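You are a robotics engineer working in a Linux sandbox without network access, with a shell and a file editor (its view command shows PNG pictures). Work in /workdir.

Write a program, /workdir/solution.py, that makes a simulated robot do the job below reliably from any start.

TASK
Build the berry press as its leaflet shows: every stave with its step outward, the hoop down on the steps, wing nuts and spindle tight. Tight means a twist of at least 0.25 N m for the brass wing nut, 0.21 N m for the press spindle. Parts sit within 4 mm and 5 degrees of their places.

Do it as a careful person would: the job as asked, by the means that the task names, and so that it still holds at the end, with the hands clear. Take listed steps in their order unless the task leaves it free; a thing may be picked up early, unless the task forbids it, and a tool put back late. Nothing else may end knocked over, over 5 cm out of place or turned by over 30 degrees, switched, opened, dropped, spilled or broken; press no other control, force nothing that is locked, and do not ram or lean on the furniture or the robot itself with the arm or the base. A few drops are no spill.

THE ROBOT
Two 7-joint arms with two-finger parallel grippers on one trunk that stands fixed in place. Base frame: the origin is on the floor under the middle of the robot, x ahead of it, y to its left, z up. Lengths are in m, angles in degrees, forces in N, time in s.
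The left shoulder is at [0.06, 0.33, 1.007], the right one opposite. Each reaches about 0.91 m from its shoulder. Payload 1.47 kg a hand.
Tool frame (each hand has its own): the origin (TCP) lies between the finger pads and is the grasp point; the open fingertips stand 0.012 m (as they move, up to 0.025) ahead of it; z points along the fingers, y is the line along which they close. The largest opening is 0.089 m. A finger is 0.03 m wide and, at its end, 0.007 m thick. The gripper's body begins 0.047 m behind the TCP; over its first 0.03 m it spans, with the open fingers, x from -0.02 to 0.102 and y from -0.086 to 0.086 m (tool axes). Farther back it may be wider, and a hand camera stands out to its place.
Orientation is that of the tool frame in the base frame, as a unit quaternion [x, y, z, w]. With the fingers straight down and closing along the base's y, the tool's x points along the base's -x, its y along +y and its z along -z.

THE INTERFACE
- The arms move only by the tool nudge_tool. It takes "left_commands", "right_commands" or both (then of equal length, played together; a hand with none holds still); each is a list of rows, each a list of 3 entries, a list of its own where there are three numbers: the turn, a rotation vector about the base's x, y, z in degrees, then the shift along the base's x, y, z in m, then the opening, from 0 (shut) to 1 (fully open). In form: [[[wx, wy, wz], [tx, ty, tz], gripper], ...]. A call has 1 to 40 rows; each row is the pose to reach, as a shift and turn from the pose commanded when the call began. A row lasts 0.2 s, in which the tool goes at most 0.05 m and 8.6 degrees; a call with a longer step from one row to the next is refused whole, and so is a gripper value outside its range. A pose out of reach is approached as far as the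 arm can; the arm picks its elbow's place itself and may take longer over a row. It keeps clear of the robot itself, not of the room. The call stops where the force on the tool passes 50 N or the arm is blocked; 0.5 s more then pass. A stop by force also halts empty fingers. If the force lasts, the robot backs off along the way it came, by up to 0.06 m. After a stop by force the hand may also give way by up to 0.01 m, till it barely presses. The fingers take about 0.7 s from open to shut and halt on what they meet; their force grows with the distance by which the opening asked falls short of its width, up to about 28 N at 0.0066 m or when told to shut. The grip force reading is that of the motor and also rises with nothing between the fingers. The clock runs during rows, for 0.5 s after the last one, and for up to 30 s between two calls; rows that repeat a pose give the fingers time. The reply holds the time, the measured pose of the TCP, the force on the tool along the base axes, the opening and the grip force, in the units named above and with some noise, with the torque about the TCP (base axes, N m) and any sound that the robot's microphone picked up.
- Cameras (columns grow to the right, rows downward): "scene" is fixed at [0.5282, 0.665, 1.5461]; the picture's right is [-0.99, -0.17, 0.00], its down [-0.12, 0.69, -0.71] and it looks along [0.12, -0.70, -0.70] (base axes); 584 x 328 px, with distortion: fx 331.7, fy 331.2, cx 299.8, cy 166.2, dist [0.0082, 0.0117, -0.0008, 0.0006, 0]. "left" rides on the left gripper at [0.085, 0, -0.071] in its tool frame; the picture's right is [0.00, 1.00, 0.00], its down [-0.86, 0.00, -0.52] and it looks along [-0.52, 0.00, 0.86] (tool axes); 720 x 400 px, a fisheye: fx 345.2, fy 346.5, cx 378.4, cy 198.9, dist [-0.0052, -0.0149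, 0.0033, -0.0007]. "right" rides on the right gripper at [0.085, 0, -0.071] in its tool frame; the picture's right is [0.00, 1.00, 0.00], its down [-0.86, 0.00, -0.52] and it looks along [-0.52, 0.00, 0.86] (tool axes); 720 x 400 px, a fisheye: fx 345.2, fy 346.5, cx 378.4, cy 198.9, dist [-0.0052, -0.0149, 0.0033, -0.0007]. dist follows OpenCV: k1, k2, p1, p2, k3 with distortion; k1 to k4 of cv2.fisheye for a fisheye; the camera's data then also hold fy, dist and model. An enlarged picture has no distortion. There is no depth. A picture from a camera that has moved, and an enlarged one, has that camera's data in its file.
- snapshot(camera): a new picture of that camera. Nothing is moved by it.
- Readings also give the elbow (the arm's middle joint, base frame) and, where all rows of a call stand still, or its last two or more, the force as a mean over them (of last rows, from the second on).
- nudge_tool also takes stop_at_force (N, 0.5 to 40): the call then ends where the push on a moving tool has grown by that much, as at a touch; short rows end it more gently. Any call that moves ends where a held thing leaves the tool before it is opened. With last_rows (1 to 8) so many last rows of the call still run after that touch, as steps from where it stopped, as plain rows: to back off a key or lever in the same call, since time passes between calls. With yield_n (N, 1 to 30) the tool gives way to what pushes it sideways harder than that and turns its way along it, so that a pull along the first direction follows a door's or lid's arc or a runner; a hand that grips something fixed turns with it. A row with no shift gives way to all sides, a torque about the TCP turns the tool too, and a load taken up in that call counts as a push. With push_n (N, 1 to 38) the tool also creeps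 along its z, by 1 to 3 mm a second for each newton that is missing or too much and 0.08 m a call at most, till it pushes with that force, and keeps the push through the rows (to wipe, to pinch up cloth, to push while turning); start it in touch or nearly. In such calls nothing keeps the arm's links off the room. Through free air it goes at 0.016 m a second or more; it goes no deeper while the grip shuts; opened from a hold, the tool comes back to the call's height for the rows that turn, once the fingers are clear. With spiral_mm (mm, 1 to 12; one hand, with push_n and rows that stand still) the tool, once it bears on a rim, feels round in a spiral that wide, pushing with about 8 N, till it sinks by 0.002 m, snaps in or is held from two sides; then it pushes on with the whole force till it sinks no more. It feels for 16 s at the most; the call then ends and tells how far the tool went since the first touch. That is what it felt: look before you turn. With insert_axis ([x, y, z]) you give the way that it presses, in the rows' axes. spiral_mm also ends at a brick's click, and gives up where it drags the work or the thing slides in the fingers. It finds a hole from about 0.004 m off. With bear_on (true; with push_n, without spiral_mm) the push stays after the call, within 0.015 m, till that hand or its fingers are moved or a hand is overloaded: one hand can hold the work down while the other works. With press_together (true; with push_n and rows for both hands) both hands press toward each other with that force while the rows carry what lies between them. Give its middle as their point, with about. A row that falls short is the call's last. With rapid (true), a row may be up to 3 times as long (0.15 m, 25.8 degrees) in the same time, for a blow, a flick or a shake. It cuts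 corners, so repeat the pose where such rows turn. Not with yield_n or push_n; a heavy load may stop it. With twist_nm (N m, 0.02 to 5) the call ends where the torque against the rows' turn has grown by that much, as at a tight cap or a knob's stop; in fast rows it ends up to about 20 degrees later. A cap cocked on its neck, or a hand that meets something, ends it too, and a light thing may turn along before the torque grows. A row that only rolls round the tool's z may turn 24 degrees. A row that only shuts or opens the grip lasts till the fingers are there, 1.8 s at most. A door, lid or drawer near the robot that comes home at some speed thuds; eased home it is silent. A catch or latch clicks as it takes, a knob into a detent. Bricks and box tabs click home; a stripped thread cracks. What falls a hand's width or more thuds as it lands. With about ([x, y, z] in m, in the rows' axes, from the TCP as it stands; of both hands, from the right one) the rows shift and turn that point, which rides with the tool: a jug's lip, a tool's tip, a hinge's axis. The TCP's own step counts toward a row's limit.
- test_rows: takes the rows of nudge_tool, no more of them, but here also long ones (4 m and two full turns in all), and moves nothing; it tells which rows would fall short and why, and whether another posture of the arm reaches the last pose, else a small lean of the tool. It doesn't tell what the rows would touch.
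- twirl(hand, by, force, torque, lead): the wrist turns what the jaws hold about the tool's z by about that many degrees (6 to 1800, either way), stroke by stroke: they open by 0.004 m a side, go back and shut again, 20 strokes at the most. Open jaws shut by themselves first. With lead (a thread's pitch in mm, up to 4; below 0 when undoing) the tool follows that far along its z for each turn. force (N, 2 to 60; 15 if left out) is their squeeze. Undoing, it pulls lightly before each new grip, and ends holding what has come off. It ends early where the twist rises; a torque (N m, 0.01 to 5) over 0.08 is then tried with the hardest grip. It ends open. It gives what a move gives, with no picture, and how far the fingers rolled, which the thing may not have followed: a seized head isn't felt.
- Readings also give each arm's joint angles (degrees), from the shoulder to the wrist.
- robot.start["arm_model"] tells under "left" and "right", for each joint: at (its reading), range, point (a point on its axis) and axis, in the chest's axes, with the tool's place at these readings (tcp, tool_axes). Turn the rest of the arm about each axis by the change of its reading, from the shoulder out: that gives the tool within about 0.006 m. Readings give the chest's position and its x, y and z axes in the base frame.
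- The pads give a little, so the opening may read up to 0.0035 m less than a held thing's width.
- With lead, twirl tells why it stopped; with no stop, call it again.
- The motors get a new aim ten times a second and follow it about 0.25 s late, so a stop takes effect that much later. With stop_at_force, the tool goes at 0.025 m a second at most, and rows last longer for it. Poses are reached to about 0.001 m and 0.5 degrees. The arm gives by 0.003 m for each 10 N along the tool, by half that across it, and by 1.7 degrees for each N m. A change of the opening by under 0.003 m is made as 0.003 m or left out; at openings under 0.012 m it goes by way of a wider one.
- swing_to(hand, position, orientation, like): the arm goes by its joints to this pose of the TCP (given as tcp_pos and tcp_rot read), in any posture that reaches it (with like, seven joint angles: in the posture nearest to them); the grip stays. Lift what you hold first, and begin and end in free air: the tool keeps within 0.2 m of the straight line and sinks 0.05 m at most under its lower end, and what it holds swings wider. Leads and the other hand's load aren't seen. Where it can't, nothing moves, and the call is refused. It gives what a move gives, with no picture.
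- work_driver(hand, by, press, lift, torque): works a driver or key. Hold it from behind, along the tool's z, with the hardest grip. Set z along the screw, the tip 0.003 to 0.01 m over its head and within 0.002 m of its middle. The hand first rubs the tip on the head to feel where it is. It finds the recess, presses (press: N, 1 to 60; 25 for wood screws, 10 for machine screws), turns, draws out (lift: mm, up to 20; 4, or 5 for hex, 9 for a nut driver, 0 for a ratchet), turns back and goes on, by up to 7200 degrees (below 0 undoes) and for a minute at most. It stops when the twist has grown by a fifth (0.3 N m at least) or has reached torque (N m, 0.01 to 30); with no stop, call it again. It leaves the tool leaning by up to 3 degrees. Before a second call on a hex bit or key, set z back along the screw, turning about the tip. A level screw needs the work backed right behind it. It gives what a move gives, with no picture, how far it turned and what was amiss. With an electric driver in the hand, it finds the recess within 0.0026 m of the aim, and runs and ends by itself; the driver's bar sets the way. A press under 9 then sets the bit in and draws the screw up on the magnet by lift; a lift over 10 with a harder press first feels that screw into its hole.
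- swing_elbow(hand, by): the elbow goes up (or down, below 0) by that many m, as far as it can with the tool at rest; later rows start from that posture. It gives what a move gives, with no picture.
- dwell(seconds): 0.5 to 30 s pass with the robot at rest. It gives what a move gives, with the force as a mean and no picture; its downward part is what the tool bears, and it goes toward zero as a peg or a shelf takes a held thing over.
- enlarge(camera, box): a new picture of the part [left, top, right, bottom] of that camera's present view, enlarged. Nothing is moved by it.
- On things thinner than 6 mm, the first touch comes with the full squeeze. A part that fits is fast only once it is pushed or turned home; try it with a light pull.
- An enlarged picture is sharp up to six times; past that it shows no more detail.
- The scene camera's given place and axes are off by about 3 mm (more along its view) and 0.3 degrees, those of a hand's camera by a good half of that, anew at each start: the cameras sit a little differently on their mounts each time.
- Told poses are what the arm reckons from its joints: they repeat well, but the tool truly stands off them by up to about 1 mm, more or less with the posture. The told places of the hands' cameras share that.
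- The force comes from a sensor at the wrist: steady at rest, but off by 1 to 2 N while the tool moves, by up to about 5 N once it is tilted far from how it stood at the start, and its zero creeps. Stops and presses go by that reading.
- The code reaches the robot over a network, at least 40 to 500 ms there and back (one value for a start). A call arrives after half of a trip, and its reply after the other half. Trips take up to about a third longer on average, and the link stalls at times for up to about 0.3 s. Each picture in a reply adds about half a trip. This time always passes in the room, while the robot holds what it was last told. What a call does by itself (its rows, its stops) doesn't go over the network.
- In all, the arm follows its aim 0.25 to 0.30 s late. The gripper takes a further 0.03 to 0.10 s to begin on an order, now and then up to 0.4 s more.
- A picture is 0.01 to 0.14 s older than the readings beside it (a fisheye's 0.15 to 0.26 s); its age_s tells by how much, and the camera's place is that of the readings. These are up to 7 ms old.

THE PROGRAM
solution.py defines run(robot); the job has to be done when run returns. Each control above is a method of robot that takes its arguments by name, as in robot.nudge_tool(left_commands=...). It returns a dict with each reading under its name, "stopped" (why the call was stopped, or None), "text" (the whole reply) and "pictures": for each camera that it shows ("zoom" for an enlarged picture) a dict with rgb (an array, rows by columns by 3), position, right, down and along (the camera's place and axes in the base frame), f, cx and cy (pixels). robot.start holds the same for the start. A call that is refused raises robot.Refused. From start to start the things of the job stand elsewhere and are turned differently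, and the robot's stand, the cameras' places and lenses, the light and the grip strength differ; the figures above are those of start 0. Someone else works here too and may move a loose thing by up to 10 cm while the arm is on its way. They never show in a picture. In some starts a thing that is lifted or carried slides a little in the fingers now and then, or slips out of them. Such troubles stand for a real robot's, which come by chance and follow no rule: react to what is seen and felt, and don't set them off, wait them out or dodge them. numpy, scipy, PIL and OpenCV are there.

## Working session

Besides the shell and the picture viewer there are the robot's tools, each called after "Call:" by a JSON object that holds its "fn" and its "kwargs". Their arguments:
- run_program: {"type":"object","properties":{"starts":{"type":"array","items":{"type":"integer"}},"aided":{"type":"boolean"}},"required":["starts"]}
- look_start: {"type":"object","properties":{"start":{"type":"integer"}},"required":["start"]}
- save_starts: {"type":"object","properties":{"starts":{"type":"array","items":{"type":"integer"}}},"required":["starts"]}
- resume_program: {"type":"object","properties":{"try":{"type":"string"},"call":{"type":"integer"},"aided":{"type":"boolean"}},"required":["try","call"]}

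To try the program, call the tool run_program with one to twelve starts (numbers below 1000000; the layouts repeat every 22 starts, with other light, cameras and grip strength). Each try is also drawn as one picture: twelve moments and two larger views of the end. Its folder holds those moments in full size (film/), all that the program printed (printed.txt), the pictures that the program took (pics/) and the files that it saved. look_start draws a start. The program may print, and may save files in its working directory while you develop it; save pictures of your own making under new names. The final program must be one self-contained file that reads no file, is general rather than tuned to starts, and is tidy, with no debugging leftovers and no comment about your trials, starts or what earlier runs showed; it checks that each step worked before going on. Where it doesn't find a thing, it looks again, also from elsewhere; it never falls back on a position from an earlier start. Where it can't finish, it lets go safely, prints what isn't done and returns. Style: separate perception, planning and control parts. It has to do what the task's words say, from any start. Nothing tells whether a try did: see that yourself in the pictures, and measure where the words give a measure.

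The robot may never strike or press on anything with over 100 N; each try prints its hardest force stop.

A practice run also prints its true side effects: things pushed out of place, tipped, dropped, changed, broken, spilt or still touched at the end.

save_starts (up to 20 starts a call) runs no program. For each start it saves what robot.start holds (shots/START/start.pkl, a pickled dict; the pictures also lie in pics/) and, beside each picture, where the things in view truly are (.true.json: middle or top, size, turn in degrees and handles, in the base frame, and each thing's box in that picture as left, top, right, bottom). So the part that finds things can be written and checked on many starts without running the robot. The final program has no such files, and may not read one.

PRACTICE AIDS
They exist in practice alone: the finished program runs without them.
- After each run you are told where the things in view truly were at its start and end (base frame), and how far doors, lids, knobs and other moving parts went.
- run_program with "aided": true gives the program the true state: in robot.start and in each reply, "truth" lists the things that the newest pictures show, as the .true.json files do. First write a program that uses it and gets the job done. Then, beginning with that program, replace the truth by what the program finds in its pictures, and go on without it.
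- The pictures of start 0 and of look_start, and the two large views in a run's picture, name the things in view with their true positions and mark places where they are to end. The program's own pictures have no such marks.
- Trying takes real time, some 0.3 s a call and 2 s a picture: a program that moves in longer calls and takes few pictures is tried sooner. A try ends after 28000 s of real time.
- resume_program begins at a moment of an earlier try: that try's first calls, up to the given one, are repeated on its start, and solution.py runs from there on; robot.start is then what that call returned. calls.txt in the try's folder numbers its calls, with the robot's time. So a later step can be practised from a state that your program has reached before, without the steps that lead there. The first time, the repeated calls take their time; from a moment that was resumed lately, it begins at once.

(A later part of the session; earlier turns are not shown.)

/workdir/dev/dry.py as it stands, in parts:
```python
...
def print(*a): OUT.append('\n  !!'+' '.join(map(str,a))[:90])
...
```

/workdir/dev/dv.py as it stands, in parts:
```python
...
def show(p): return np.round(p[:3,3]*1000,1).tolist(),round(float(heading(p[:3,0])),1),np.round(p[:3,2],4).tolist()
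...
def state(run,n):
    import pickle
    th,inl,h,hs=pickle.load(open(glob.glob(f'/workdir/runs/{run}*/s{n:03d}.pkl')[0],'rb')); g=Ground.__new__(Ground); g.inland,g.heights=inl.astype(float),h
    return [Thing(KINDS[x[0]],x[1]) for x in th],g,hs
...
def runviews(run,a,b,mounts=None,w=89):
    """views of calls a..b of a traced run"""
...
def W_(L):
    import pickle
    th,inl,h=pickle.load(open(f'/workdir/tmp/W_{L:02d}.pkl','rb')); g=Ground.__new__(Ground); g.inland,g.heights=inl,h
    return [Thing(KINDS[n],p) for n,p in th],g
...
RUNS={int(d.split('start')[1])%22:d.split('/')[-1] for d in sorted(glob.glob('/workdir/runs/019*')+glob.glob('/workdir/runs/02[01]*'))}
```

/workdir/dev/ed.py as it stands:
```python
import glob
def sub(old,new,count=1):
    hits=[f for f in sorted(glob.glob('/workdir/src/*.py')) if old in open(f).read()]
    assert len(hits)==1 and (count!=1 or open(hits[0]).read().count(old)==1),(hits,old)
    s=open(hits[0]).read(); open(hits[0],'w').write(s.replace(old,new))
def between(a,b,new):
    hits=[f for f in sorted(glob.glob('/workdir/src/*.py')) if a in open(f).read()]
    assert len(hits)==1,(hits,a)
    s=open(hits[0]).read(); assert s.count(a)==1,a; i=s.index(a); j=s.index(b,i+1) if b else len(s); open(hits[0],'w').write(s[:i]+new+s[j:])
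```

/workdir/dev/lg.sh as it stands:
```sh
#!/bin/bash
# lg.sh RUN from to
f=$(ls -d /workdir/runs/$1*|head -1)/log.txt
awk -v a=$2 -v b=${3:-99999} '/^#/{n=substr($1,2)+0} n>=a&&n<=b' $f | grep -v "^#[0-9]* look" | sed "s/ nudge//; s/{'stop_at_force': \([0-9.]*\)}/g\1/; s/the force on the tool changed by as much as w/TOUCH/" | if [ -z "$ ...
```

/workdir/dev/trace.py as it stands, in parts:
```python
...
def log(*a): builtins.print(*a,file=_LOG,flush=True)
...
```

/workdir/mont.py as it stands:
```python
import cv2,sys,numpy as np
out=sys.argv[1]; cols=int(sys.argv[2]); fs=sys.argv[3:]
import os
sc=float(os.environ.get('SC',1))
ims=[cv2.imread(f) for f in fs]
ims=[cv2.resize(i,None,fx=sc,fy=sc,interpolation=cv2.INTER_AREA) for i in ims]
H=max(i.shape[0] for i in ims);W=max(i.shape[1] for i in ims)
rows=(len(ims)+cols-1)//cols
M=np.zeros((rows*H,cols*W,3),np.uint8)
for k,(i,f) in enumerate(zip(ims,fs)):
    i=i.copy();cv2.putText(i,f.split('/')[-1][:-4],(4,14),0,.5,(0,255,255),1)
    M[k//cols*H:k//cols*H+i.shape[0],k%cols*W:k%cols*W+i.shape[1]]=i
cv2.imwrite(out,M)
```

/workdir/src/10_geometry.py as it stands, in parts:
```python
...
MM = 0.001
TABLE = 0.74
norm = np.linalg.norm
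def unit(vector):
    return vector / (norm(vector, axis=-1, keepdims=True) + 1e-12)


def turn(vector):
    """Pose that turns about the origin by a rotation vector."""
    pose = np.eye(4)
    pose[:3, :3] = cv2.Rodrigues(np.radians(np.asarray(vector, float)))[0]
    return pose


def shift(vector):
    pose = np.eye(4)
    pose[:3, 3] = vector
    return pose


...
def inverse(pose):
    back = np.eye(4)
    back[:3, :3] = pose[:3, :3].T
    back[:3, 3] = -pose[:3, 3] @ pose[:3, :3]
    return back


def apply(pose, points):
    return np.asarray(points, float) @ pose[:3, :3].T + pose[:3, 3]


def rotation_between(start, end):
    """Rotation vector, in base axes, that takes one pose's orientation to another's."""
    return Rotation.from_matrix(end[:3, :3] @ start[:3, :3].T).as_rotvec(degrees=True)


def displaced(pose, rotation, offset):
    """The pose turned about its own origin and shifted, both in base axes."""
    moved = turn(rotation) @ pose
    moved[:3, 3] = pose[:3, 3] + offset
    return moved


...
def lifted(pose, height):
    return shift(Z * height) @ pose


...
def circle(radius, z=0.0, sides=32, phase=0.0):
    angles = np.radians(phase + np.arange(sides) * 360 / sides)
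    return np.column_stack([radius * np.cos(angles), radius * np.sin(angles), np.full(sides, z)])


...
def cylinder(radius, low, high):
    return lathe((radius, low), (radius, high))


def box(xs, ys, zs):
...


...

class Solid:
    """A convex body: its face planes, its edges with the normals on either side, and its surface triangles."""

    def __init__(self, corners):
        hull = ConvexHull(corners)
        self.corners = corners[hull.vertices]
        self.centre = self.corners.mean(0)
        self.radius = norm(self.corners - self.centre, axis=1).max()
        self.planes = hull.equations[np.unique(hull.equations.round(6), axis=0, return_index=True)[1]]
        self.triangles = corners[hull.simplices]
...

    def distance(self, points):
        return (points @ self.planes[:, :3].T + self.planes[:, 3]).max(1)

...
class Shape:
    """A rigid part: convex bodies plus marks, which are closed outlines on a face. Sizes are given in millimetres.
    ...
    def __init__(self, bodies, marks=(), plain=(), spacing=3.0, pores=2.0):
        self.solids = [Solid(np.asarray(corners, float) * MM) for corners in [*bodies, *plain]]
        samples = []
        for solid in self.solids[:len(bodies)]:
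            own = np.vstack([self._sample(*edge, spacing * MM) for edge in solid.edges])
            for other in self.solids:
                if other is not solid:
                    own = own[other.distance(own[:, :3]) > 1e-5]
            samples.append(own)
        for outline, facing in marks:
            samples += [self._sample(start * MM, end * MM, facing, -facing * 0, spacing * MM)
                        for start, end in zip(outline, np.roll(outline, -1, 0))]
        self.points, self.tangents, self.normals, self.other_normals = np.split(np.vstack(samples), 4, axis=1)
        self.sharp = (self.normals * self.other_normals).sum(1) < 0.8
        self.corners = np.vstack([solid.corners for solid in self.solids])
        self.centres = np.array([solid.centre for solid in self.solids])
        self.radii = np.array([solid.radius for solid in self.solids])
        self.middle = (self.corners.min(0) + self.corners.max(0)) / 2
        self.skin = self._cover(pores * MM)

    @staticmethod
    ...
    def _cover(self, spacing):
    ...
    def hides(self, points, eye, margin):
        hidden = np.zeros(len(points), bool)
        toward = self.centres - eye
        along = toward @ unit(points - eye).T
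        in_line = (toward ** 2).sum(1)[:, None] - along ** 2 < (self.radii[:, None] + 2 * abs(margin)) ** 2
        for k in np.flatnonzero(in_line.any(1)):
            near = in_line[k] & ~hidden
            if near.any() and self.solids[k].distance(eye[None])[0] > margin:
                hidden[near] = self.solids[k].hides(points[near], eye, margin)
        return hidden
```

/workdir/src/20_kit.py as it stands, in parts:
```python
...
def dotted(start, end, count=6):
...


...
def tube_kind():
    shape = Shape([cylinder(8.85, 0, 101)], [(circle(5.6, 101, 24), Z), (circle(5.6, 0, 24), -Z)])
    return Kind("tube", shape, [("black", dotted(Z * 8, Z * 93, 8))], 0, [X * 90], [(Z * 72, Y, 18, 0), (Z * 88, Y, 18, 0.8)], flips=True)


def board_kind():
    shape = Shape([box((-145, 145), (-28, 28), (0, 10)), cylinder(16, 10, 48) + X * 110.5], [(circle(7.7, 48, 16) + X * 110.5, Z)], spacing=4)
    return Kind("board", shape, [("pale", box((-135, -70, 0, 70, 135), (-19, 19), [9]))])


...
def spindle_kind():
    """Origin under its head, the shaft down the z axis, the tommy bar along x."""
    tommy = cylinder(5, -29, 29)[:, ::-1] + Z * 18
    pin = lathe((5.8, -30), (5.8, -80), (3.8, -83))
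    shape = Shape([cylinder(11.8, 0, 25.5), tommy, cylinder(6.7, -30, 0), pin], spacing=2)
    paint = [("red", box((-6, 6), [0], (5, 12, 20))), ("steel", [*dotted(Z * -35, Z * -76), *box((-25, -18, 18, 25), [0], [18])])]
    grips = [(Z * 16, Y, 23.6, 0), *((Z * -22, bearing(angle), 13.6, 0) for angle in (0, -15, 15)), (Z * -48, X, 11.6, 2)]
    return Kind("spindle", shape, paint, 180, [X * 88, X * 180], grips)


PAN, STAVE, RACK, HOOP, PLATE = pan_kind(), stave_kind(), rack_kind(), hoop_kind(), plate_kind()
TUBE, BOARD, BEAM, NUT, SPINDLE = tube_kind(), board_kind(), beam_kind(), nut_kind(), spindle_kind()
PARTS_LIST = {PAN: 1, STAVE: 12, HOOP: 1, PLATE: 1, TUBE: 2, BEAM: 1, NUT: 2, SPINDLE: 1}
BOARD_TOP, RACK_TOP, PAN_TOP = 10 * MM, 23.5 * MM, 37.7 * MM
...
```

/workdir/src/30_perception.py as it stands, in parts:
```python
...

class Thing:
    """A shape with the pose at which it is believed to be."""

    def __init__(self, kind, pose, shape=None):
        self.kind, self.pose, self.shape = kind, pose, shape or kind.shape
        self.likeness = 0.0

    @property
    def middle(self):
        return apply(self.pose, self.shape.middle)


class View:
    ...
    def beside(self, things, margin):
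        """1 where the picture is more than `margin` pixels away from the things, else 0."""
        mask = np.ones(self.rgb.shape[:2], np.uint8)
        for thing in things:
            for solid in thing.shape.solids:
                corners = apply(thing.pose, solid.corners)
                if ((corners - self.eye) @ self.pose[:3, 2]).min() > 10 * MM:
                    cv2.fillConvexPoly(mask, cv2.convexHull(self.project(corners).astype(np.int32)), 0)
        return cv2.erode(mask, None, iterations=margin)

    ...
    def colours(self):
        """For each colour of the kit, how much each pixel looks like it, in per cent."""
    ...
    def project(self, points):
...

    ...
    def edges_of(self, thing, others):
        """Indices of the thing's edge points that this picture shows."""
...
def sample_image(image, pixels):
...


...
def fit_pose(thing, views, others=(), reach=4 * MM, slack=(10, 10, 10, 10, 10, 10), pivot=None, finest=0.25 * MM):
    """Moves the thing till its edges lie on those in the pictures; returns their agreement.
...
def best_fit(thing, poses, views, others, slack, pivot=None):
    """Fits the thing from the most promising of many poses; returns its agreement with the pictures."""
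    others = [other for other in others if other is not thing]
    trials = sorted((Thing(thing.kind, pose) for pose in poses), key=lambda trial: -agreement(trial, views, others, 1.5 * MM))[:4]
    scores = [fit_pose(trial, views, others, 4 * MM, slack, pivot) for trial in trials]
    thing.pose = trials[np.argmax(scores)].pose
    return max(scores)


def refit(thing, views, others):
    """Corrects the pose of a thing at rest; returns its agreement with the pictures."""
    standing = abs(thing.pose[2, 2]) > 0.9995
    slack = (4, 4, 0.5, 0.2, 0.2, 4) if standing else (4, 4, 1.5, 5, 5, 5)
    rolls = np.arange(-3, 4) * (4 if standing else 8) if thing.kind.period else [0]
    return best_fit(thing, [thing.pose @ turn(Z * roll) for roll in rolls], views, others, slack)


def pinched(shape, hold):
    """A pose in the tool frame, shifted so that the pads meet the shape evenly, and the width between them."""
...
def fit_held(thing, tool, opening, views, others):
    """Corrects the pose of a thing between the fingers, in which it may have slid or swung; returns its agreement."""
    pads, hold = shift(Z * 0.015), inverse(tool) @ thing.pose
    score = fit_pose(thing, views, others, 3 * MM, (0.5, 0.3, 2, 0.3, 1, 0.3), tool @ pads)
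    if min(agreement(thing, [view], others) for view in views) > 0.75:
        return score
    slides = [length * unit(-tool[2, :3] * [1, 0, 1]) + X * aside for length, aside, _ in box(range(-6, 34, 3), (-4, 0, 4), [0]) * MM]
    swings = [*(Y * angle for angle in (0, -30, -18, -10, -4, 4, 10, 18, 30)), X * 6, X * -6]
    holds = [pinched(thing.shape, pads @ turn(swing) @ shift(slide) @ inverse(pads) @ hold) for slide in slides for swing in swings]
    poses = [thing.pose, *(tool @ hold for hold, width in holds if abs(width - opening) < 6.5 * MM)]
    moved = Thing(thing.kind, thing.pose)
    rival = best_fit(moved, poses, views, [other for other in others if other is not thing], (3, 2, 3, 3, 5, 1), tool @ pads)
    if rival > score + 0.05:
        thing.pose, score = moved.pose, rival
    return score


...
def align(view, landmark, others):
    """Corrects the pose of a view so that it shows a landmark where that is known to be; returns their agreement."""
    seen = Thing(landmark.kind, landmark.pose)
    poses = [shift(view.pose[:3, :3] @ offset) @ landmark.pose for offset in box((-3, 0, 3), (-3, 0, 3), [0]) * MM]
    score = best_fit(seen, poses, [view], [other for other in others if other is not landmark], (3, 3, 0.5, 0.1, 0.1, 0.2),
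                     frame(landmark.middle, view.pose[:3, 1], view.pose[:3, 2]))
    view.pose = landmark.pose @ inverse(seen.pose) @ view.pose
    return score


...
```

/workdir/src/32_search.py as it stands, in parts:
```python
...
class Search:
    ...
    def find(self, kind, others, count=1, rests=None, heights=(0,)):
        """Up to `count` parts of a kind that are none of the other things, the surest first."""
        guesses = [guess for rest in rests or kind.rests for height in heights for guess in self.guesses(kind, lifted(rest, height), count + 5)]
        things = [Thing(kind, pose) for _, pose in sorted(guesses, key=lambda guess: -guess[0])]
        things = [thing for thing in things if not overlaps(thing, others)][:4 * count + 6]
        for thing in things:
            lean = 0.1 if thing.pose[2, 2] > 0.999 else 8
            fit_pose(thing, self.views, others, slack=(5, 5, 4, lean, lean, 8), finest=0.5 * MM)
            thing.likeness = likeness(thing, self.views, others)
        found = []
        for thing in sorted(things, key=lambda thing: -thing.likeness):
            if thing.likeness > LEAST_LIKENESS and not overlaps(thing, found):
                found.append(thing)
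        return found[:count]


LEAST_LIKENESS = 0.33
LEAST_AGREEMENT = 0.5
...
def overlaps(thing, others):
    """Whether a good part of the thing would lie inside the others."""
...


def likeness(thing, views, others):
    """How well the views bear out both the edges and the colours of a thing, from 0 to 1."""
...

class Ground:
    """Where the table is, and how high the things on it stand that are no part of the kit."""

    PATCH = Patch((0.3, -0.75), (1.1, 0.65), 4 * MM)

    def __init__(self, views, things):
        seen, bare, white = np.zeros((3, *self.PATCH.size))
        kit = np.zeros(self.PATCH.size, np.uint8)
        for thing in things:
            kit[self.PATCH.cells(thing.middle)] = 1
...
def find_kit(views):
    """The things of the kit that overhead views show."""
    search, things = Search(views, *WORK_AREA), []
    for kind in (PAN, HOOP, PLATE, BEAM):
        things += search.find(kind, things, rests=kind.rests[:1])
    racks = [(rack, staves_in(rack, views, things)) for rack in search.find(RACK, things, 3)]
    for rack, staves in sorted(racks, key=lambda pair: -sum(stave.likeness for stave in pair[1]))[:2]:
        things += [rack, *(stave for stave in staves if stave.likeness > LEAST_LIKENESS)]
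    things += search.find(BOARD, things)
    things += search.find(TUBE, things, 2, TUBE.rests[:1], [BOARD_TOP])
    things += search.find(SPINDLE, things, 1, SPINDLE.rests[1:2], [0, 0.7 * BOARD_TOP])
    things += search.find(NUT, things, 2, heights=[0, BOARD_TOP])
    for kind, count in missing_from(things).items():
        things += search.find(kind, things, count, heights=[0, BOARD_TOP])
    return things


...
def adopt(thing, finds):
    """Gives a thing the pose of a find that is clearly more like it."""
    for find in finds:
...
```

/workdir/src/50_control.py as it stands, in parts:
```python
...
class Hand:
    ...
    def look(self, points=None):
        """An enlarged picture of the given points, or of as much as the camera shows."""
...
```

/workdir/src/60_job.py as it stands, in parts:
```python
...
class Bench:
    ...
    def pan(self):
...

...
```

View /workdir/tmp/m.png

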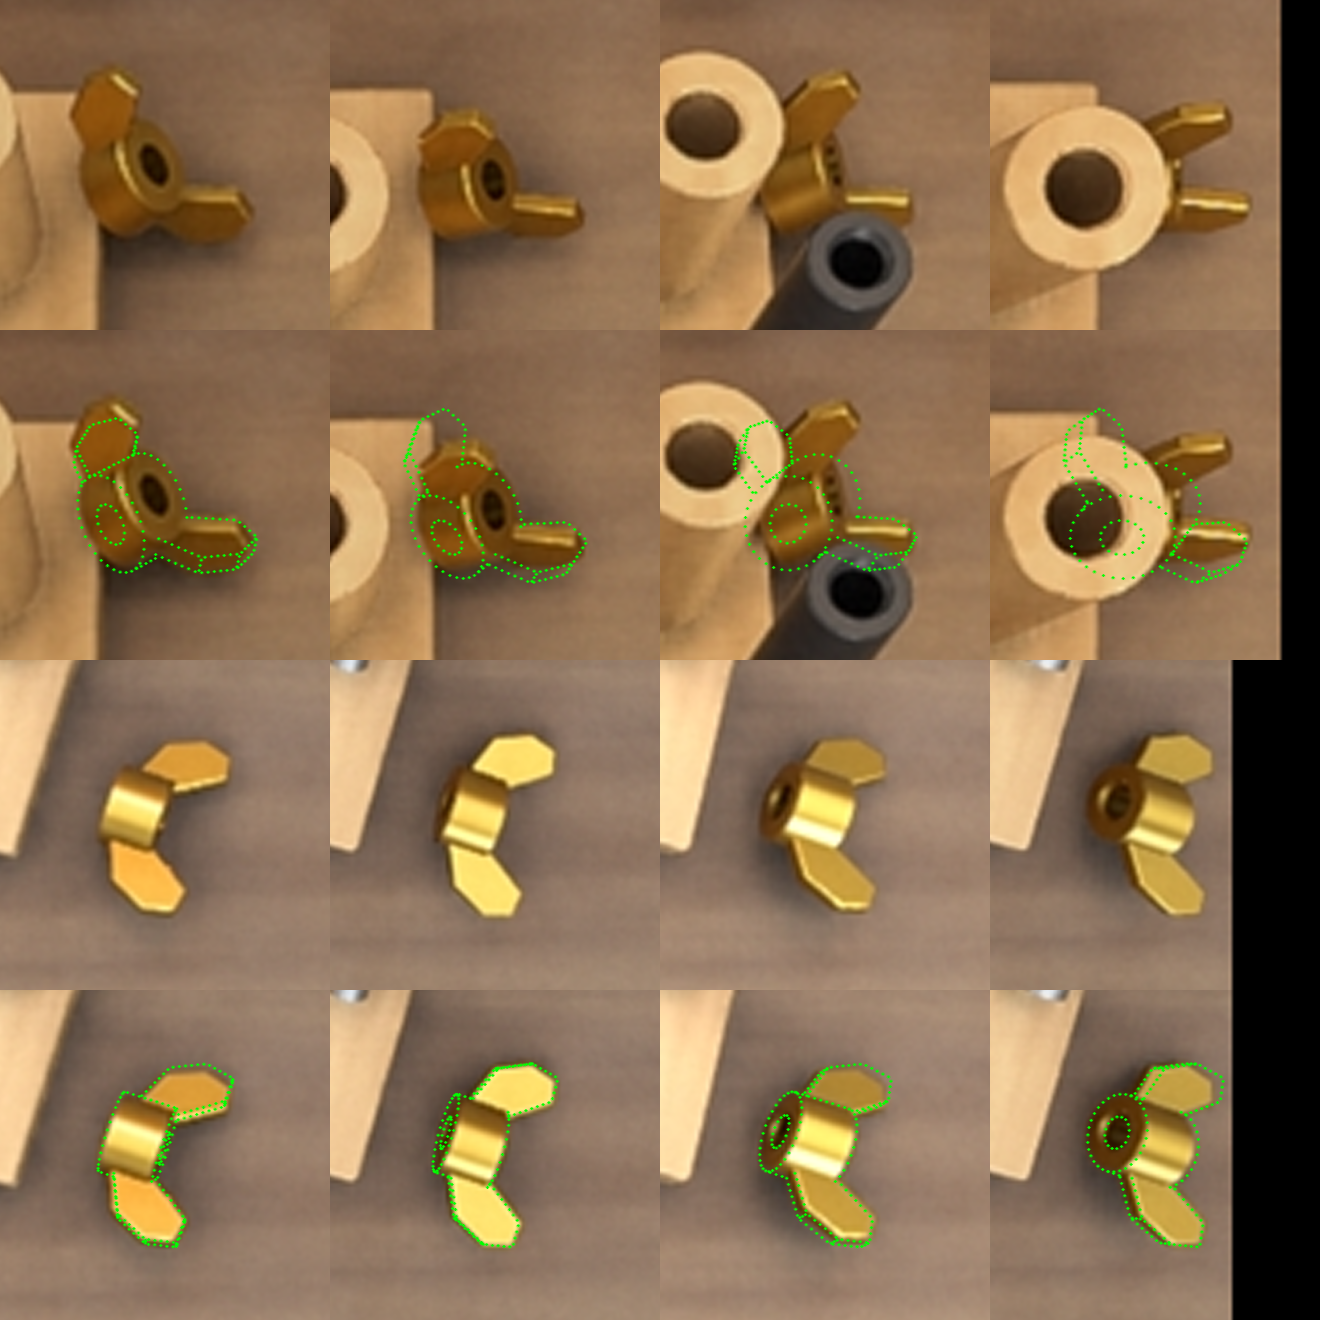

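View /workdir/tmp/m2.png

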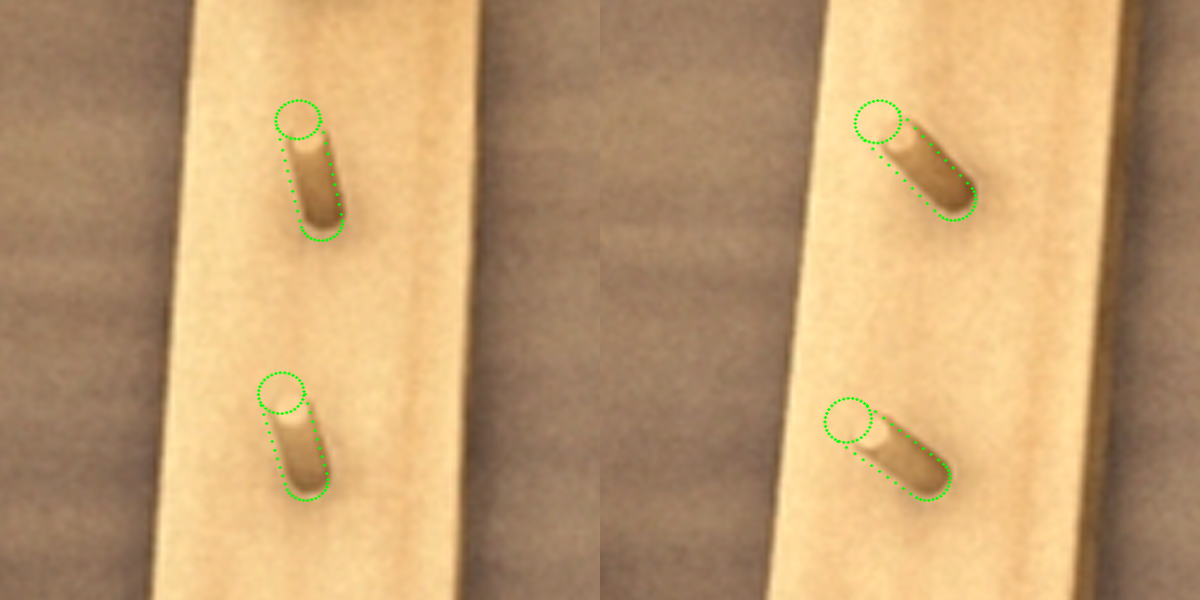

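```bash
cd /workdir && for f in runs/01[3-9]*/log.txt runs/021*/log.txt; do n=$(grep -c " held " $f); echo "== $f held:$n"; grep -B3 "slipped out" $f | cut -c1-150; grep " held " $f | awk '{for(i=1;i<=NF;i++) if($i=="moved"){d=sqrt($(i+1)^2+$(i+2)^2+$(i+3)^2); if(d>4) printf "   slide %s %.0f (%s %s %s) rot %s %s %s\n",$2,d,$(i+1),$(i+2),$(i+3),$(i+5),$(i+6),$(i+7)}}'; done
```

```text
== runs/013_start23/log.txt held:2
== runs/013_start24/log.txt held:0
== runs/014_start23/log.txt held:0
== runs/015_start23/log.txt held:0
== runs/016_start23/log.txt held:2
== runs/016_start24/log.txt held:2
== runs/016_start28/log.txt held:0
== runs/017_start28/log.txt held:1
== runs/018_start28/log.txt held:3
== runs/019_start35/log.txt held:22
   slide stave 8 (-2.1 0.0 -8.2) rot 0.3 0.4 0.0
== runs/019_start36/log.txt held:23
== runs/019_start39/log.txt held:25
   slide stave 5 (1.2 -4.2 3.3) rot -1.8 0.4 -0.1
== runs/019_start40/log.txt held:23
   slide stave 4 (1.9 0.3 4.0) rot 0.1 1.6 0.0
== runs/021_start45/log.txt held:21
#169 t407 nudge l 2  (569.7 241.5 834.5 y-0.2 t0.4) F 0.3 0.1 0.3 M -0.04 0.03 0.02 w14.1 j7 10  
#170 t409 nudge l 6  (570.2 241.5 874.0 y-0.2 t0.4) F -0.2 0.7 0.2 M -0.06 -0.06 0.02 w4.4 j7 10  
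#171 t411 nudge l 14  (569.6 241.5 994.2 y-0.2 t0.4) F 0.0 0.3 0.0 M -0.04 -0.02 0.03 w0.0 j7 10  the held thing left the tool; the commanded p
!! PRINT 171 Setback: the stave slipped out of the fingers.
   slide tube 21 (-1.7 -2.3 -20.8) rot -0.3 0.2 0.0
== runs/021_start49/log.txt held:20
== runs/021_start55/log.txt held:22
#433 t1023 nudge r 6  (687.8 -350.1 807.9 y-67.9 t7.1) F -0.1 -0.2 -1.0 M 0.02 -0.03 -0.01 w20.1 j7 59  
#434 t1025 nudge r 25  (685.4 -322.2 980.6 y-57.4 t6.2) F -0.1 -0.1 -0.3 M 0.02 -0.01 0.00 w0.0 j7 53  the held thing left the tool; the commanded p
   TEXT heard: thud
!! PRINT 434 Setback: the wing nut slipped out of the fingers.
   slide stave 7 (-0.1 0.2 -6.9) rot 0.1 1.0 0.2
== runs/021_start56/log.txt held:22
   slide stave 4 (0.6 -0.6 4.1) rot 0.7 -0.0 0.0
   slide stave 4 (1.1 0.0 3.9) rot 0.2 0.6 -0.0
   slide spindle 5 (0.4 -0.2 -4.8) rot 2.2 4.4 0.4
== runs/021_start59/log.txt held:20
== runs/021_start60/log.txt held:23
== runs/021_start63/log.txt held:26
   slide hoop 7 (-3.1 0.9 -6.4) rot 1.7 0.9 0.1
== runs/021_start64/log.txt held:5
#109 t301 nudge l 6  (556.6 -146.7 875.1 y1.1 t0.1) F 0.0 -0.1 0.2 M -0.03 0.00 0.00 w4.0 j7 48  
#110 t306 nudge l 18  (665.7 37.9 974.5 y49.7 t0.2) F -0.1 -0.1 0.1 M 0.02 -0.02 0.00 w3.2 j7 75  
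#111 t310 nudge l 18 {'stop_at_force': 7} (666.0 37.9 904.2 y49.7 t0.2) F 0.0 -0.2 0.0 M 0.04 -0.02 0.00 w0.0 j7 75  the held thing left the tool; the
!! PRINT 111 Setback: the stave slipped out of the fingers.
== runs/021_start65/log.txt held:24
   slide hoop 6 (-0.5 -5.0 -3.3) rot -1.2 4.3 -0.1
   slide hoop 5 (0.6 3.5 -3.1) rot 0.5 -1.0 -0.1
   slide spindle 5 (-0.8 2.1 -4.0) rot 2.4 -0.2 1.1
```

```bash
cd /workdir && dev/lg.sh 021_start64 100 120; ls runs/021_start64/o1*; SC=0.8 python mont.py tmp/m.png 1 runs/021_start64/o115_track.jpg
```

```text
#100 t277 r 5  (635.5 14.9 903.9 y19.1 t7.9) F -0.1 -0.4 0.6 w28.1 j7 18  
    register pan (610.2 79.1 739.6 y124.5 t0.0) moved 0.0 -0.1 -0.4 rot 0.0 0.0 0.1 score 0.89  TRUTH d 16.0 10.5 0.1 dyaw -179.5 tilt 0
    align pan moved 0.6 -0.7 1.1 rot -0.10 -0.22 -0.18 score 0.80
    seated stave (633.3 13.8 755.5 y-160.3 t0.1) moved 0.1 -0.0 -1.5 rot -0.2 -0.5 0.5 score 0.82 0.88 0.75 TRUTH d 0.2 -0.1 -1.0 dyaw 0.7 tilt 0
== SAVE 102 install stave 3 real 564 cpu 80
#103 t285 r 20  (500.4 -419.8 1059.6 y-12.9 t38.2) F 0.2 -0.4 0.9 w28.1 j7 -34  
#104 t291 l 27  (556.3 -147.3 894.4 y1.1 t0.2) F -0.2 -0.2 0.6 w59.6 j7 48  
    refit stave (551.6 -146.7 748.0 y-179.2 t0.1) moved -0.2 0.4 0.0 rot -0.1 0.0 -0.1 score 0.94  TRUTH d 0.5 -0.6 0.5 dyaw -0.2 tilt 0
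#106 t294 l 2  (555.9 -146.5 894.7 y1.1 t0.2) F 0.1 -0.2 0.4 w27.5 j7 48  
#107 t297 l 14 g7 (556.5 -146.7 834.7 y1.1 t0.2) F -0.1 0.0 0.3 w27.5 j7 48  
#108 t299 l 2  (556.5 -146.7 835.0 y1.1 t0.2) F 0.0 -0.2 0.3 w14.0 j7 48  
#109 t301 l 6  (556.6 -146.7 875.1 y1.1 t0.1) F 0.0 -0.1 0.2 w4.0 j7 48  
#110 t306 l 18  (665.7 37.9 974.5 y49.7 t0.2) F -0.1 -0.1 0.1 w3.2 j7 75  
#111 t310 l 18 g7 (666.0 37.9 904.2 y49.7 t0.2) F 0.0 -0.2 0.0 w0.0 j7 75  the held thing left the tool; the commanded p
!! PRINT 111 Setback: the stave slipped out of the fingers.
#112 t315 l 19  (540.0 -25.9 1051.0 y0.1 t38.6) F 1.5 0.4 0.5 w88.7 j7 68  
#114 t319 l 10  (646.9 104.2 1055.2 y0.1 t31.6) F 1.2 0.2 0.8 w88.7 j7 35  
    TRACK stave * (700.5 -8.6 786.1 y44.3 t89.8) moved 112.1 175.9 -14.5 like 0.82 TRUTH d 0.8 -1.1 0.9 dyaw 179.3 tilt 90
!! PRINT 115 Setback: there is no way to take the stave.
#116 t347 l 10  (541.5 -30.8 1051.7 y-0.0 t38.6) F 1.3 0.6 0.8 w88.7 j7 68  
#118 t351 l 10  (648.6 98.5 1055.2 y0.1 t31.5) F 1.3 0.2 0.7 w88.7 j7 36  
    TRACK stave * (700.2 -9.4 787.6 y44.3 t89.9) moved -0.2 -0.7 1.8 like 0.82 TRUTH d 0.6 -1.8 2.7 dyaw 179.3 tilt 90
!! PRINT 119 Setback: there is no way to take the stave.
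#120 t371 l 10  (541.2 -31.4 1051.4 y0.1 t38.5) F 1.4 0.5 0.9 w88.7 j7 68  
runs/021_start64/o101_register.jpg
runs/021_start64/o102_seated.jpg
runs/021_start64/o105_refit.jpg
runs/021_start64/o115_track.jpg
runs/021_start64/o119_track.jpg
runs/021_start64/o123_track.jpg
runs/021_start64/o127_track.jpg
runs/021_start64/o131_track.jpg
runs/021_start64/o135_track.jpg
runs/021_start64/o139_track.jpg
runs/021_start64/o143_track.jpg
```

View /workdir/tmp/m.png

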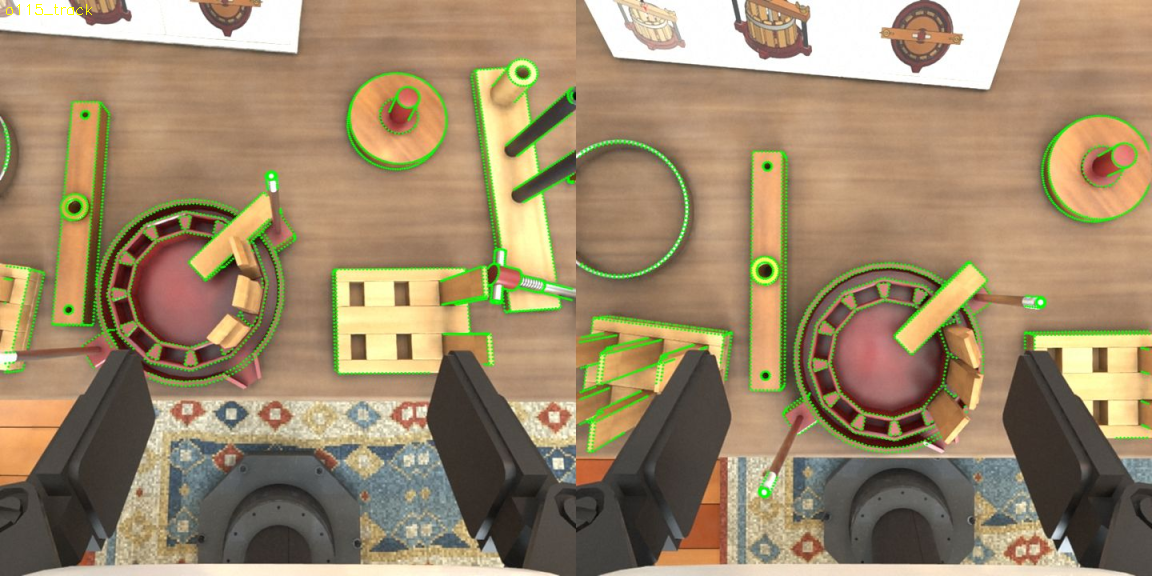

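```bash
cd /workdir
python - <<'E'
exec(open('dev/ed.py').read())
sub("""    shape = Shape([box((-145, 145), (-28, 28), (0, 10)), cylinder(16, 10, 48) + X * 110.5], [(circle(7.7, 48, 16) + X * 110.5, Z)], spacing=4)
""","""    \"\"\"The board with the pegs on which the tubes stand.\"\"\"
    bodies = [box((-145, 145), (-28, 28), (0, 10)), cylinder(16, 10, 48) + X * 110.5]
    shape = Shape(bodies, [(circle(7.7, 48, 16) + X * 110.5, Z)], [cylinder(3.5, 10, 34) + X * x for x in (-14.7, 40.2)], spacing=4)
""")
sub("""[("black", dotted(Z * 8, Z * 93, 8))]""","""[("black", dotted(Z * 18, Z * 88, 8))]""")
sub("[X * 88, X * 180], grips)","[X * 85.5, X * 180], grips)")
sub('''def refit(thing, views, others):
    """Corrects the pose of a thing at rest; returns its agreement with the pictures."""
    standing = abs(thing.pose[2, 2]) > 0.9995
    slack = (4, 4, 0.5, 0.2, 0.2, 4) if standing else (4, 4, 1.5, 5, 5, 5)
    rolls = np.arange(-3, 4) * (4 if standing else 8) if thing.kind.period else [0]
    return best_fit(thing, [thing.pose @ turn(Z * roll) for roll in rolls], views, others, slack)
''','''def refit(thing, views, others):
    """Corrects the pose of a thing at rest; returns its agreement with the pictures."""
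    pose = lifted(thing.pose, max(0, TABLE - apply(thing.pose, thing.shape.corners)[:, 2].min()))
    rolls = np.arange(-12, 13, 4) if thing.kind.period else np.zeros(1)
    if abs(pose[2, 2]) > 0.9995:
        return best_fit(thing, [pose @ turn(Z * roll) for roll in rolls], views, others, (4, 4, 0.5, 0.2, 0.2, 4))
    pitched = [displaced(pose, pitch * np.cross(Z, pose[:3, 2]), 0) for pitch in (0, -4, 4)]
    return best_fit(thing, [pose @ turn(2 * Z * roll) for pose in pitched for roll in rolls], views, others, (4, 4, 1.5, 5, 5, 5))
''')
sub('''        found = []
        for thing in sorted(things, key=lambda thing: -thing.likeness):
            if thing.likeness > LEAST_LIKENESS and not overlaps(thing, found):
                found.append(thing)
        return found[:count]
''','''        found = []
        for thing in sorted(things, key=lambda thing: -thing.likeness):
            if len(found) < count and not overlaps(thing, found):
                found.append(thing)
                if len(kind.rests) > 1 and 0.15 < thing.likeness < 0.6:
                    adopt(thing, [tumbled(thing, self.views, others)])
        return [thing for thing in found if thing.likeness > LEAST_LIKENESS]
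''')
sub('''class Ground:
''','''def tumbled(thing, views, others):
    """The best fit for a thing that may lean on something in any attitude; colours narrow the attitudes down."""
    def colouring(rotations, middles):
        shares = 1
        for (colour, dots), view in itertools.product(thing.kind.paint, views):
            points = (dots - thing.shape.middle) @ rotations.as_matrix().transpose(0, 2, 1) + middles[:, None]
            shares *= 1 + sample_image(view.colours[colour], view.project(points)).mean(1) / 100
        return shares

    chance, count, kept = np.random.default_rng(0), 6000, 120
    rotations, middles = Rotation.from_quat(chance.normal(size=(count, 4))), thing.middle + chance.normal(0, 4 * MM, (count, 3))
    for _ in range(3):
        scores = colouring(rotations, middles).reshape(kept, -1)
        winners = np.arange(0, count, count // kept) + scores.argmax(1)
        poses = [shift(middles[k]) @ turn(rotations[k].as_rotvec(degrees=True)) @ shift(-thing.shape.middle) for k in winners]
        parents = np.repeat(winners, count // kept)
        rotations = Rotation.from_rotvec(chance.normal(0, 7, (count, 3)), degrees=True) * rotations[parents]
        middles = middles[parents] + chance.normal(0, 1.2 * MM, (count, 3))
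    trial = Thing(thing.kind, thing.pose)
    best_fit(trial, poses, views, others, (5, 5, 5, 15, 15, 15))
    trial.likeness = likeness(trial, views, others)
    return trial


class Ground:
''')
E
cat > tmp/a.py <<'E'
exec(open('dev/dv.py').read())
import cProfile,pstats
for L,k in ((15,NUT),(0,NUT),(18,SPINDLE),(20,SPINDLE)):
    vs=runviews(RUNS[L],0,20); th,g=W_(L); t=[t for t in th if t.kind is k][-1]; o=[x for x in th if x is not t]
    pr=cProfile.Profile(); t0=time.process_time(); r=pr.runcall(tumbled,t,vs,o); print(L,likeness(t,vs,o),r.likeness,show(t.pose),show(r.pose),r.pose[:3,0].round(2),time.process_time()-t0)
pstats.Stats(pr).sort_stats('tottime').print_stats(6)
E
OMP_NUM_THREADS=1 python tmp/a.py
```

```text
15 0.4559549419131561 0.7317756425865924 ([817.2, -395.2, 755.0], 45.8, [0.6565, -0.6601, -0.3652]) ([823.3, -394.6, 747.4], -112.7, [-0.0309, -0.7469, 0.6642]) [-0.27 -0.63 -0.73] 5.090297175
0 0.748236577488548 0.8155111134952857 ([584.4, -409.7, 749.6], -18.0, [-0.3064, -0.9518, 0.0123]) ([584.3, -409.6, 748.3], 160.6, [-0.3268, -0.9449, 0.0181]) [-0.89  0.31  0.33] 4.6463516689999995
18 0.3455691127161696 0.46905501241289266 ([752.0, -360.7, 753.5], -25.5, [-0.4325, -0.8989, 0.0697]) ([750.0, -359.9, 752.7], 152.3, [-0.4795, -0.8735, -0.0835]) [-0.86  0.45  0.22] 6.406922493999998
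20 0.3941559113572709 0.5871850614662889 ([619.3, -266.9, 762.6], 170.2, [0.1707, 0.983, 0.0674]) ([623.5, -267.5, 762.9], 170.0, [0.1722, 0.9826, 0.0692]) [-0.98  0.17 -0.01] 7.748248443999998
         1617723 function calls (1617715 primitive calls) in 7.686 seconds

   Ordered by: internal time
   List reduced from 169 to 6 due to restriction <6>

   ncalls  tottime  percall  cumtime  percall filename:lineno(function)
    28584    1.183    0.000    3.614    0.000 /workdir/src/10_geometry.py:232(hides)
   143367    0.877    0.000    0.877    0.000 {method 'reduce' of 'numpy.ufunc' objects}
    10897    0.804    0.000    1.050    0.000 /workdir/src/10_geometry.py:165(hides)
    64253    0.534    0.000    0.557    0.000 /workdir/src/10_geometry.py:60(apply)
     1128    0.385    0.000    6.616    0.006 /workdir/src/30_perception.py:102(__init__)
     1128    0.348    0.000    1.360    0.001 /workdir/src/10_geometry.py:225(outline)
```

```bash
cd /workdir && python - <<'E'
exec(open('dev/ed.py').read())
sub('''class Solid:
''','''def in_line(centres, radii, points, eye):
    """For each of some balls, which of the points lie on a line of sight that goes through it."""
    toward = centres - eye
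    return (toward ** 2).sum(1)[:, None] - (toward @ unit(points - eye).T) ** 2 < radii[:, None] ** 2


class Solid:
''')
sub('''        toward = self.centres - eye
        along = toward @ unit(points - eye).T
        in_line = (toward ** 2).sum(1)[:, None] - along ** 2 < (self.radii[:, None] + 2 * abs(margin)) ** 2
        for k in np.flatnonzero(in_line.any(1)):
            near = in_line[k] & ~hidden
''','''        behind = in_line(self.centres, self.radii + 2 * abs(margin), points, eye)
        for k in np.flatnonzero(behind.any(1)):
            near = behind[k] & ~hidden
''')
sub('''        self.skin = self._cover(pores * MM)
''','''        self.radius = norm(self.corners - self.middle, axis=1).max()
        self.skin = self._cover(pores * MM)
''')
sub('''        for thing in things:
            back = inverse(thing.pose)
            hidden |=''','''        middles, radii = np.reshape([thing.middle for thing in things], (-1, 3)), np.array([thing.shape.radius for thing in things])
        for thing in itertools.compress(things, in_line(middles, radii + margin, points, self.eye).any(1)):
            back = inverse(thing.pose)
            hidden |=''')
sub('''                found.append(thing)
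                if len(kind.rests) > 1 and 0.15 < thing.likeness < 0.6:
                    adopt(thing, [tumbled(thing, self.views, others)])
''','''                rivals = [tumbled(thing, self.views, others)] if len(kind.rests) > 1 and 0.15 < thing.likeness < 0.6 else []
                found.append(max([thing, *rivals], key=lambda rival: rival.likeness))
''')
sub("if len(kind.rests) > 1 and 0.15","if not rests and kind in PARTS_LIST and kind is not PAN and 0.15")
sub("things += search.find(SPINDLE, things, 1, SPINDLE.rests[1:2], [0, 0.7 * BOARD_TOP])","things += search.find(SPINDLE, things, heights=[0, 0.7 * BOARD_TOP])")
# landmark: a thing may carry fixtures
sub('''class Thing:
    """A shape with the pose at which it is believed to be."""

    def __init__(self, kind, pose, shape=None):
        self.kind, self.pose, self.shape = kind, pose, shape or kind.shape
        self.likeness = 0.0
''','''class Thing:
    """A shape with the pose at which it is believed to be."""

    def __init__(self, kind, pose, shape=None):
        self.kind, self.pose, self.shape = kind, pose, shape or kind.shape
        self.likeness = 0.0

    def at(self, pose):
        return Thing(self.kind, pose, self.shape)
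''')
sub("(Thing(thing.kind, pose) for pose in poses)","map(thing.at, poses)")
sub("moved = Thing(thing.kind, thing.pose)","moved = thing.at(thing.pose)")
sub("trial = Thing(thing.kind, thing.pose)","trial = thing.at(thing.pose)")
sub("seen = Thing(landmark.kind, landmark.pose)","seen = landmark.at(landmark.pose)")
sub('''    def distance(self, points):
        return np.min(''','''    def joined(self, other, offset):
        """This shape with another one fixed to it at an offset."""
        bodies, marks, plain = self.pieces
        more_bodies, more_marks, _ = other.pieces
        return Shape([*bodies, *(body + offset / MM for body in more_bodies)],
                     [*marks, *((outline + offset / MM, facing) for outline, facing in more_marks)], plain)

    def distance(self, points):
        return np.min(''')
sub('''        self.solids = [Solid(np.asarray(corners, float) * MM) for corners in [*bodies, *plain]]
''','''        self.pieces = bodies, marks, plain
        self.solids = [Solid(np.asarray(corners, float) * MM) for corners in [*bodies, *plain]]
''')
E
cat > tmp/a.py <<'E'
exec(open('dev/dv.py').read())
import re
for run,n,looks in (('021_start63',471,(470,479,482,489,492)),('021_start65',477,(476,495,498,504)),('021_start56',0,None)):
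    if not looks:
        L=open(f'runs/{run}/log.txt').read(); n=int(re.search(r'SAVE (\d+) install beam',L)[1]); looks=[int(x) for x in re.findall(r'#(\d+) look.*\n +register',L) if int(x)>n]
    th,g,hs=state(run,n); pan=th[0]; beam=[t for t in th if t.kind is BEAM][0]; P0=pan.pose.copy(); P0[2,3]=TABLE
    print(run,'beam in pan',show(inverse(pan.pose)@beam.pose))
    t0=time.process_time(); pan.shape=pan.shape.joined(BEAM.shape,Z*.129); th.remove(beam); print(time.process_time()-t0)
    for k in looks:
        v,s=runviews(run,k,k+1); pan.pose=P0
        sc=fit_pose(pan,[v],th,4*MM,(4,4,.5,.05,.05,.7)); b=s.pose; s.fingers+=v.fingers; al=align(s,pan,th)
        print(k,'n',len(v.edges_of(pan,th)),'%.2f'%sc,((pan.pose-P0)[:3,3]*1000).round(1),rotation_between(P0,pan.pose).round(1),'align %.2f'%al,((apply(b@inverse(s.pose),pan.middle)-pan.middle)*1000).round(1))
E
OMP_NUM_THREADS=1 python tmp/a.py
```

```text
021_start63 beam in pan ([-0.4, -0.1, 129.9], -180.0, [-0.0006, 0.0202, 0.9998])
0.33861423700000004
470 n 681 0.80 [-0.1  0.5  0.8] [-0.   0.   0.1] align 0.85 [-1.1  0.7 -1.3]
479 n 185 0.57 [-0.8  1.2  0.1] [0.  0.  0.3] align 0.85 [-0.4 -0.3 -0.9]
482 n 194 0.50 [-0.8  1.3  0.1] [-0.   0.   0.2] align 0.86 [-0.4 -0.3 -0.9]
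489 n 169 0.51 [ 0.4 -0.3 -0. ] [-0.   0.   0.2] align 0.87 [-1.6  0.9 -1. ]
492 n 174 0.59 [-0.7  0.9  0. ] [-0.   0.   0.5] align 0.85 [-0.6 -0.  -0.9]
021_start65 beam in pan ([0.1, -0.3, 129.3], 179.8, [0.002, 0.0131, 0.9999])
0.2924830329999999
476 n 512 0.86 [ 0.3  0.1 -0.7] [-0.   0.  -0.5] align 0.81 [ 1.6  0.2 -0.2]
495 n 191 0.81 [1.4 3.5 0.4] [ 0.   0.  -0.4] align 0.77 [ 0.4 -2.  -0.5]
498 n 196 0.78 [1.8 3.2 0.2] [ 0.   0.  -0.5] align 0.78 [-0.  -1.9 -0.3]
504 n 288 0.66 [-0.7 -1.5  0.3] [0. 0. 0.] align 0.80 [ 2.6  1.5 -1.5]
021_start56 beam in pan ([0.4, -0.3, 130.4], 179.8, [0.0038, -0.0074, 1.0])
0.279607047999999
333 n 626 0.90 [-1.1 -1.4 -0.5] [ 0.   0.  -0.4] align 0.82 [ 1.3  0.8 -1.1]
339 n 665 0.88 [-0.5 -1.2  0.4] [ 0.  -0.  -0.3] align 0.82 [ 0.9  0.9 -1.6]
343 n 684 0.90 [-0.4 -1.  -0.4] [ 0.   0.  -0.2] align 0.71 [0.8 1.2 1.2]
389 n 497 0.89 [-0.4 -0.5 -0.1] [ 0.  -0.  -0.2] align 0.70 [0.7 0.7 0.9]
399 n 610 0.89 [-0.8 -1.6 -0.8] [-0.   0.  -0.4] align 0.78 [ 1.2  0.8 -0.7]
405 n 648 0.87 [ 0.2 -1.5  0.8] [ 0.  -0.  -0.5] align 0.77 [ 0.2  1.3 -1.6]
408 n 650 0.87 [-0.3 -1.4  0.1] [ 0.  -0.  -0.5] align 0.79 [ 0.7  0.9 -1.4]
453 n 461 0.86 [ 0.8 -0.9  0.3] [ 0.  -0.  -0.4] align 0.76 [-0.3  0.6 -1.2]
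462 n 233 0.73 [ 0.2 -1.2 -0.1] [ 0.  -0.  -0.3] align 0.76 [ 0.3  0.7 -1.3]
465 n 211 0.72 [ 0.1 -0.9 -0.1] [ 0.   0.  -0.2] align 0.76 [ 0.2  0.4 -1.1]
471 n 350 0.71 [ 0.4 -1.1 -0.2] [ 0.   0.  -0.3] align 0.77 [-0.   0.6 -1. ]
475 n 599 0.81 [-0.1  0.1 -0.5] [ 0.1 -0.1 -0.3] align 0.70 [0.8 0.3 1.4]
526 n 697 0.81 [ 0.3 -0.4 -0. ] [ 0.  -0.  -0.3] align 0.67 [0.4 0.3 1. ]
```

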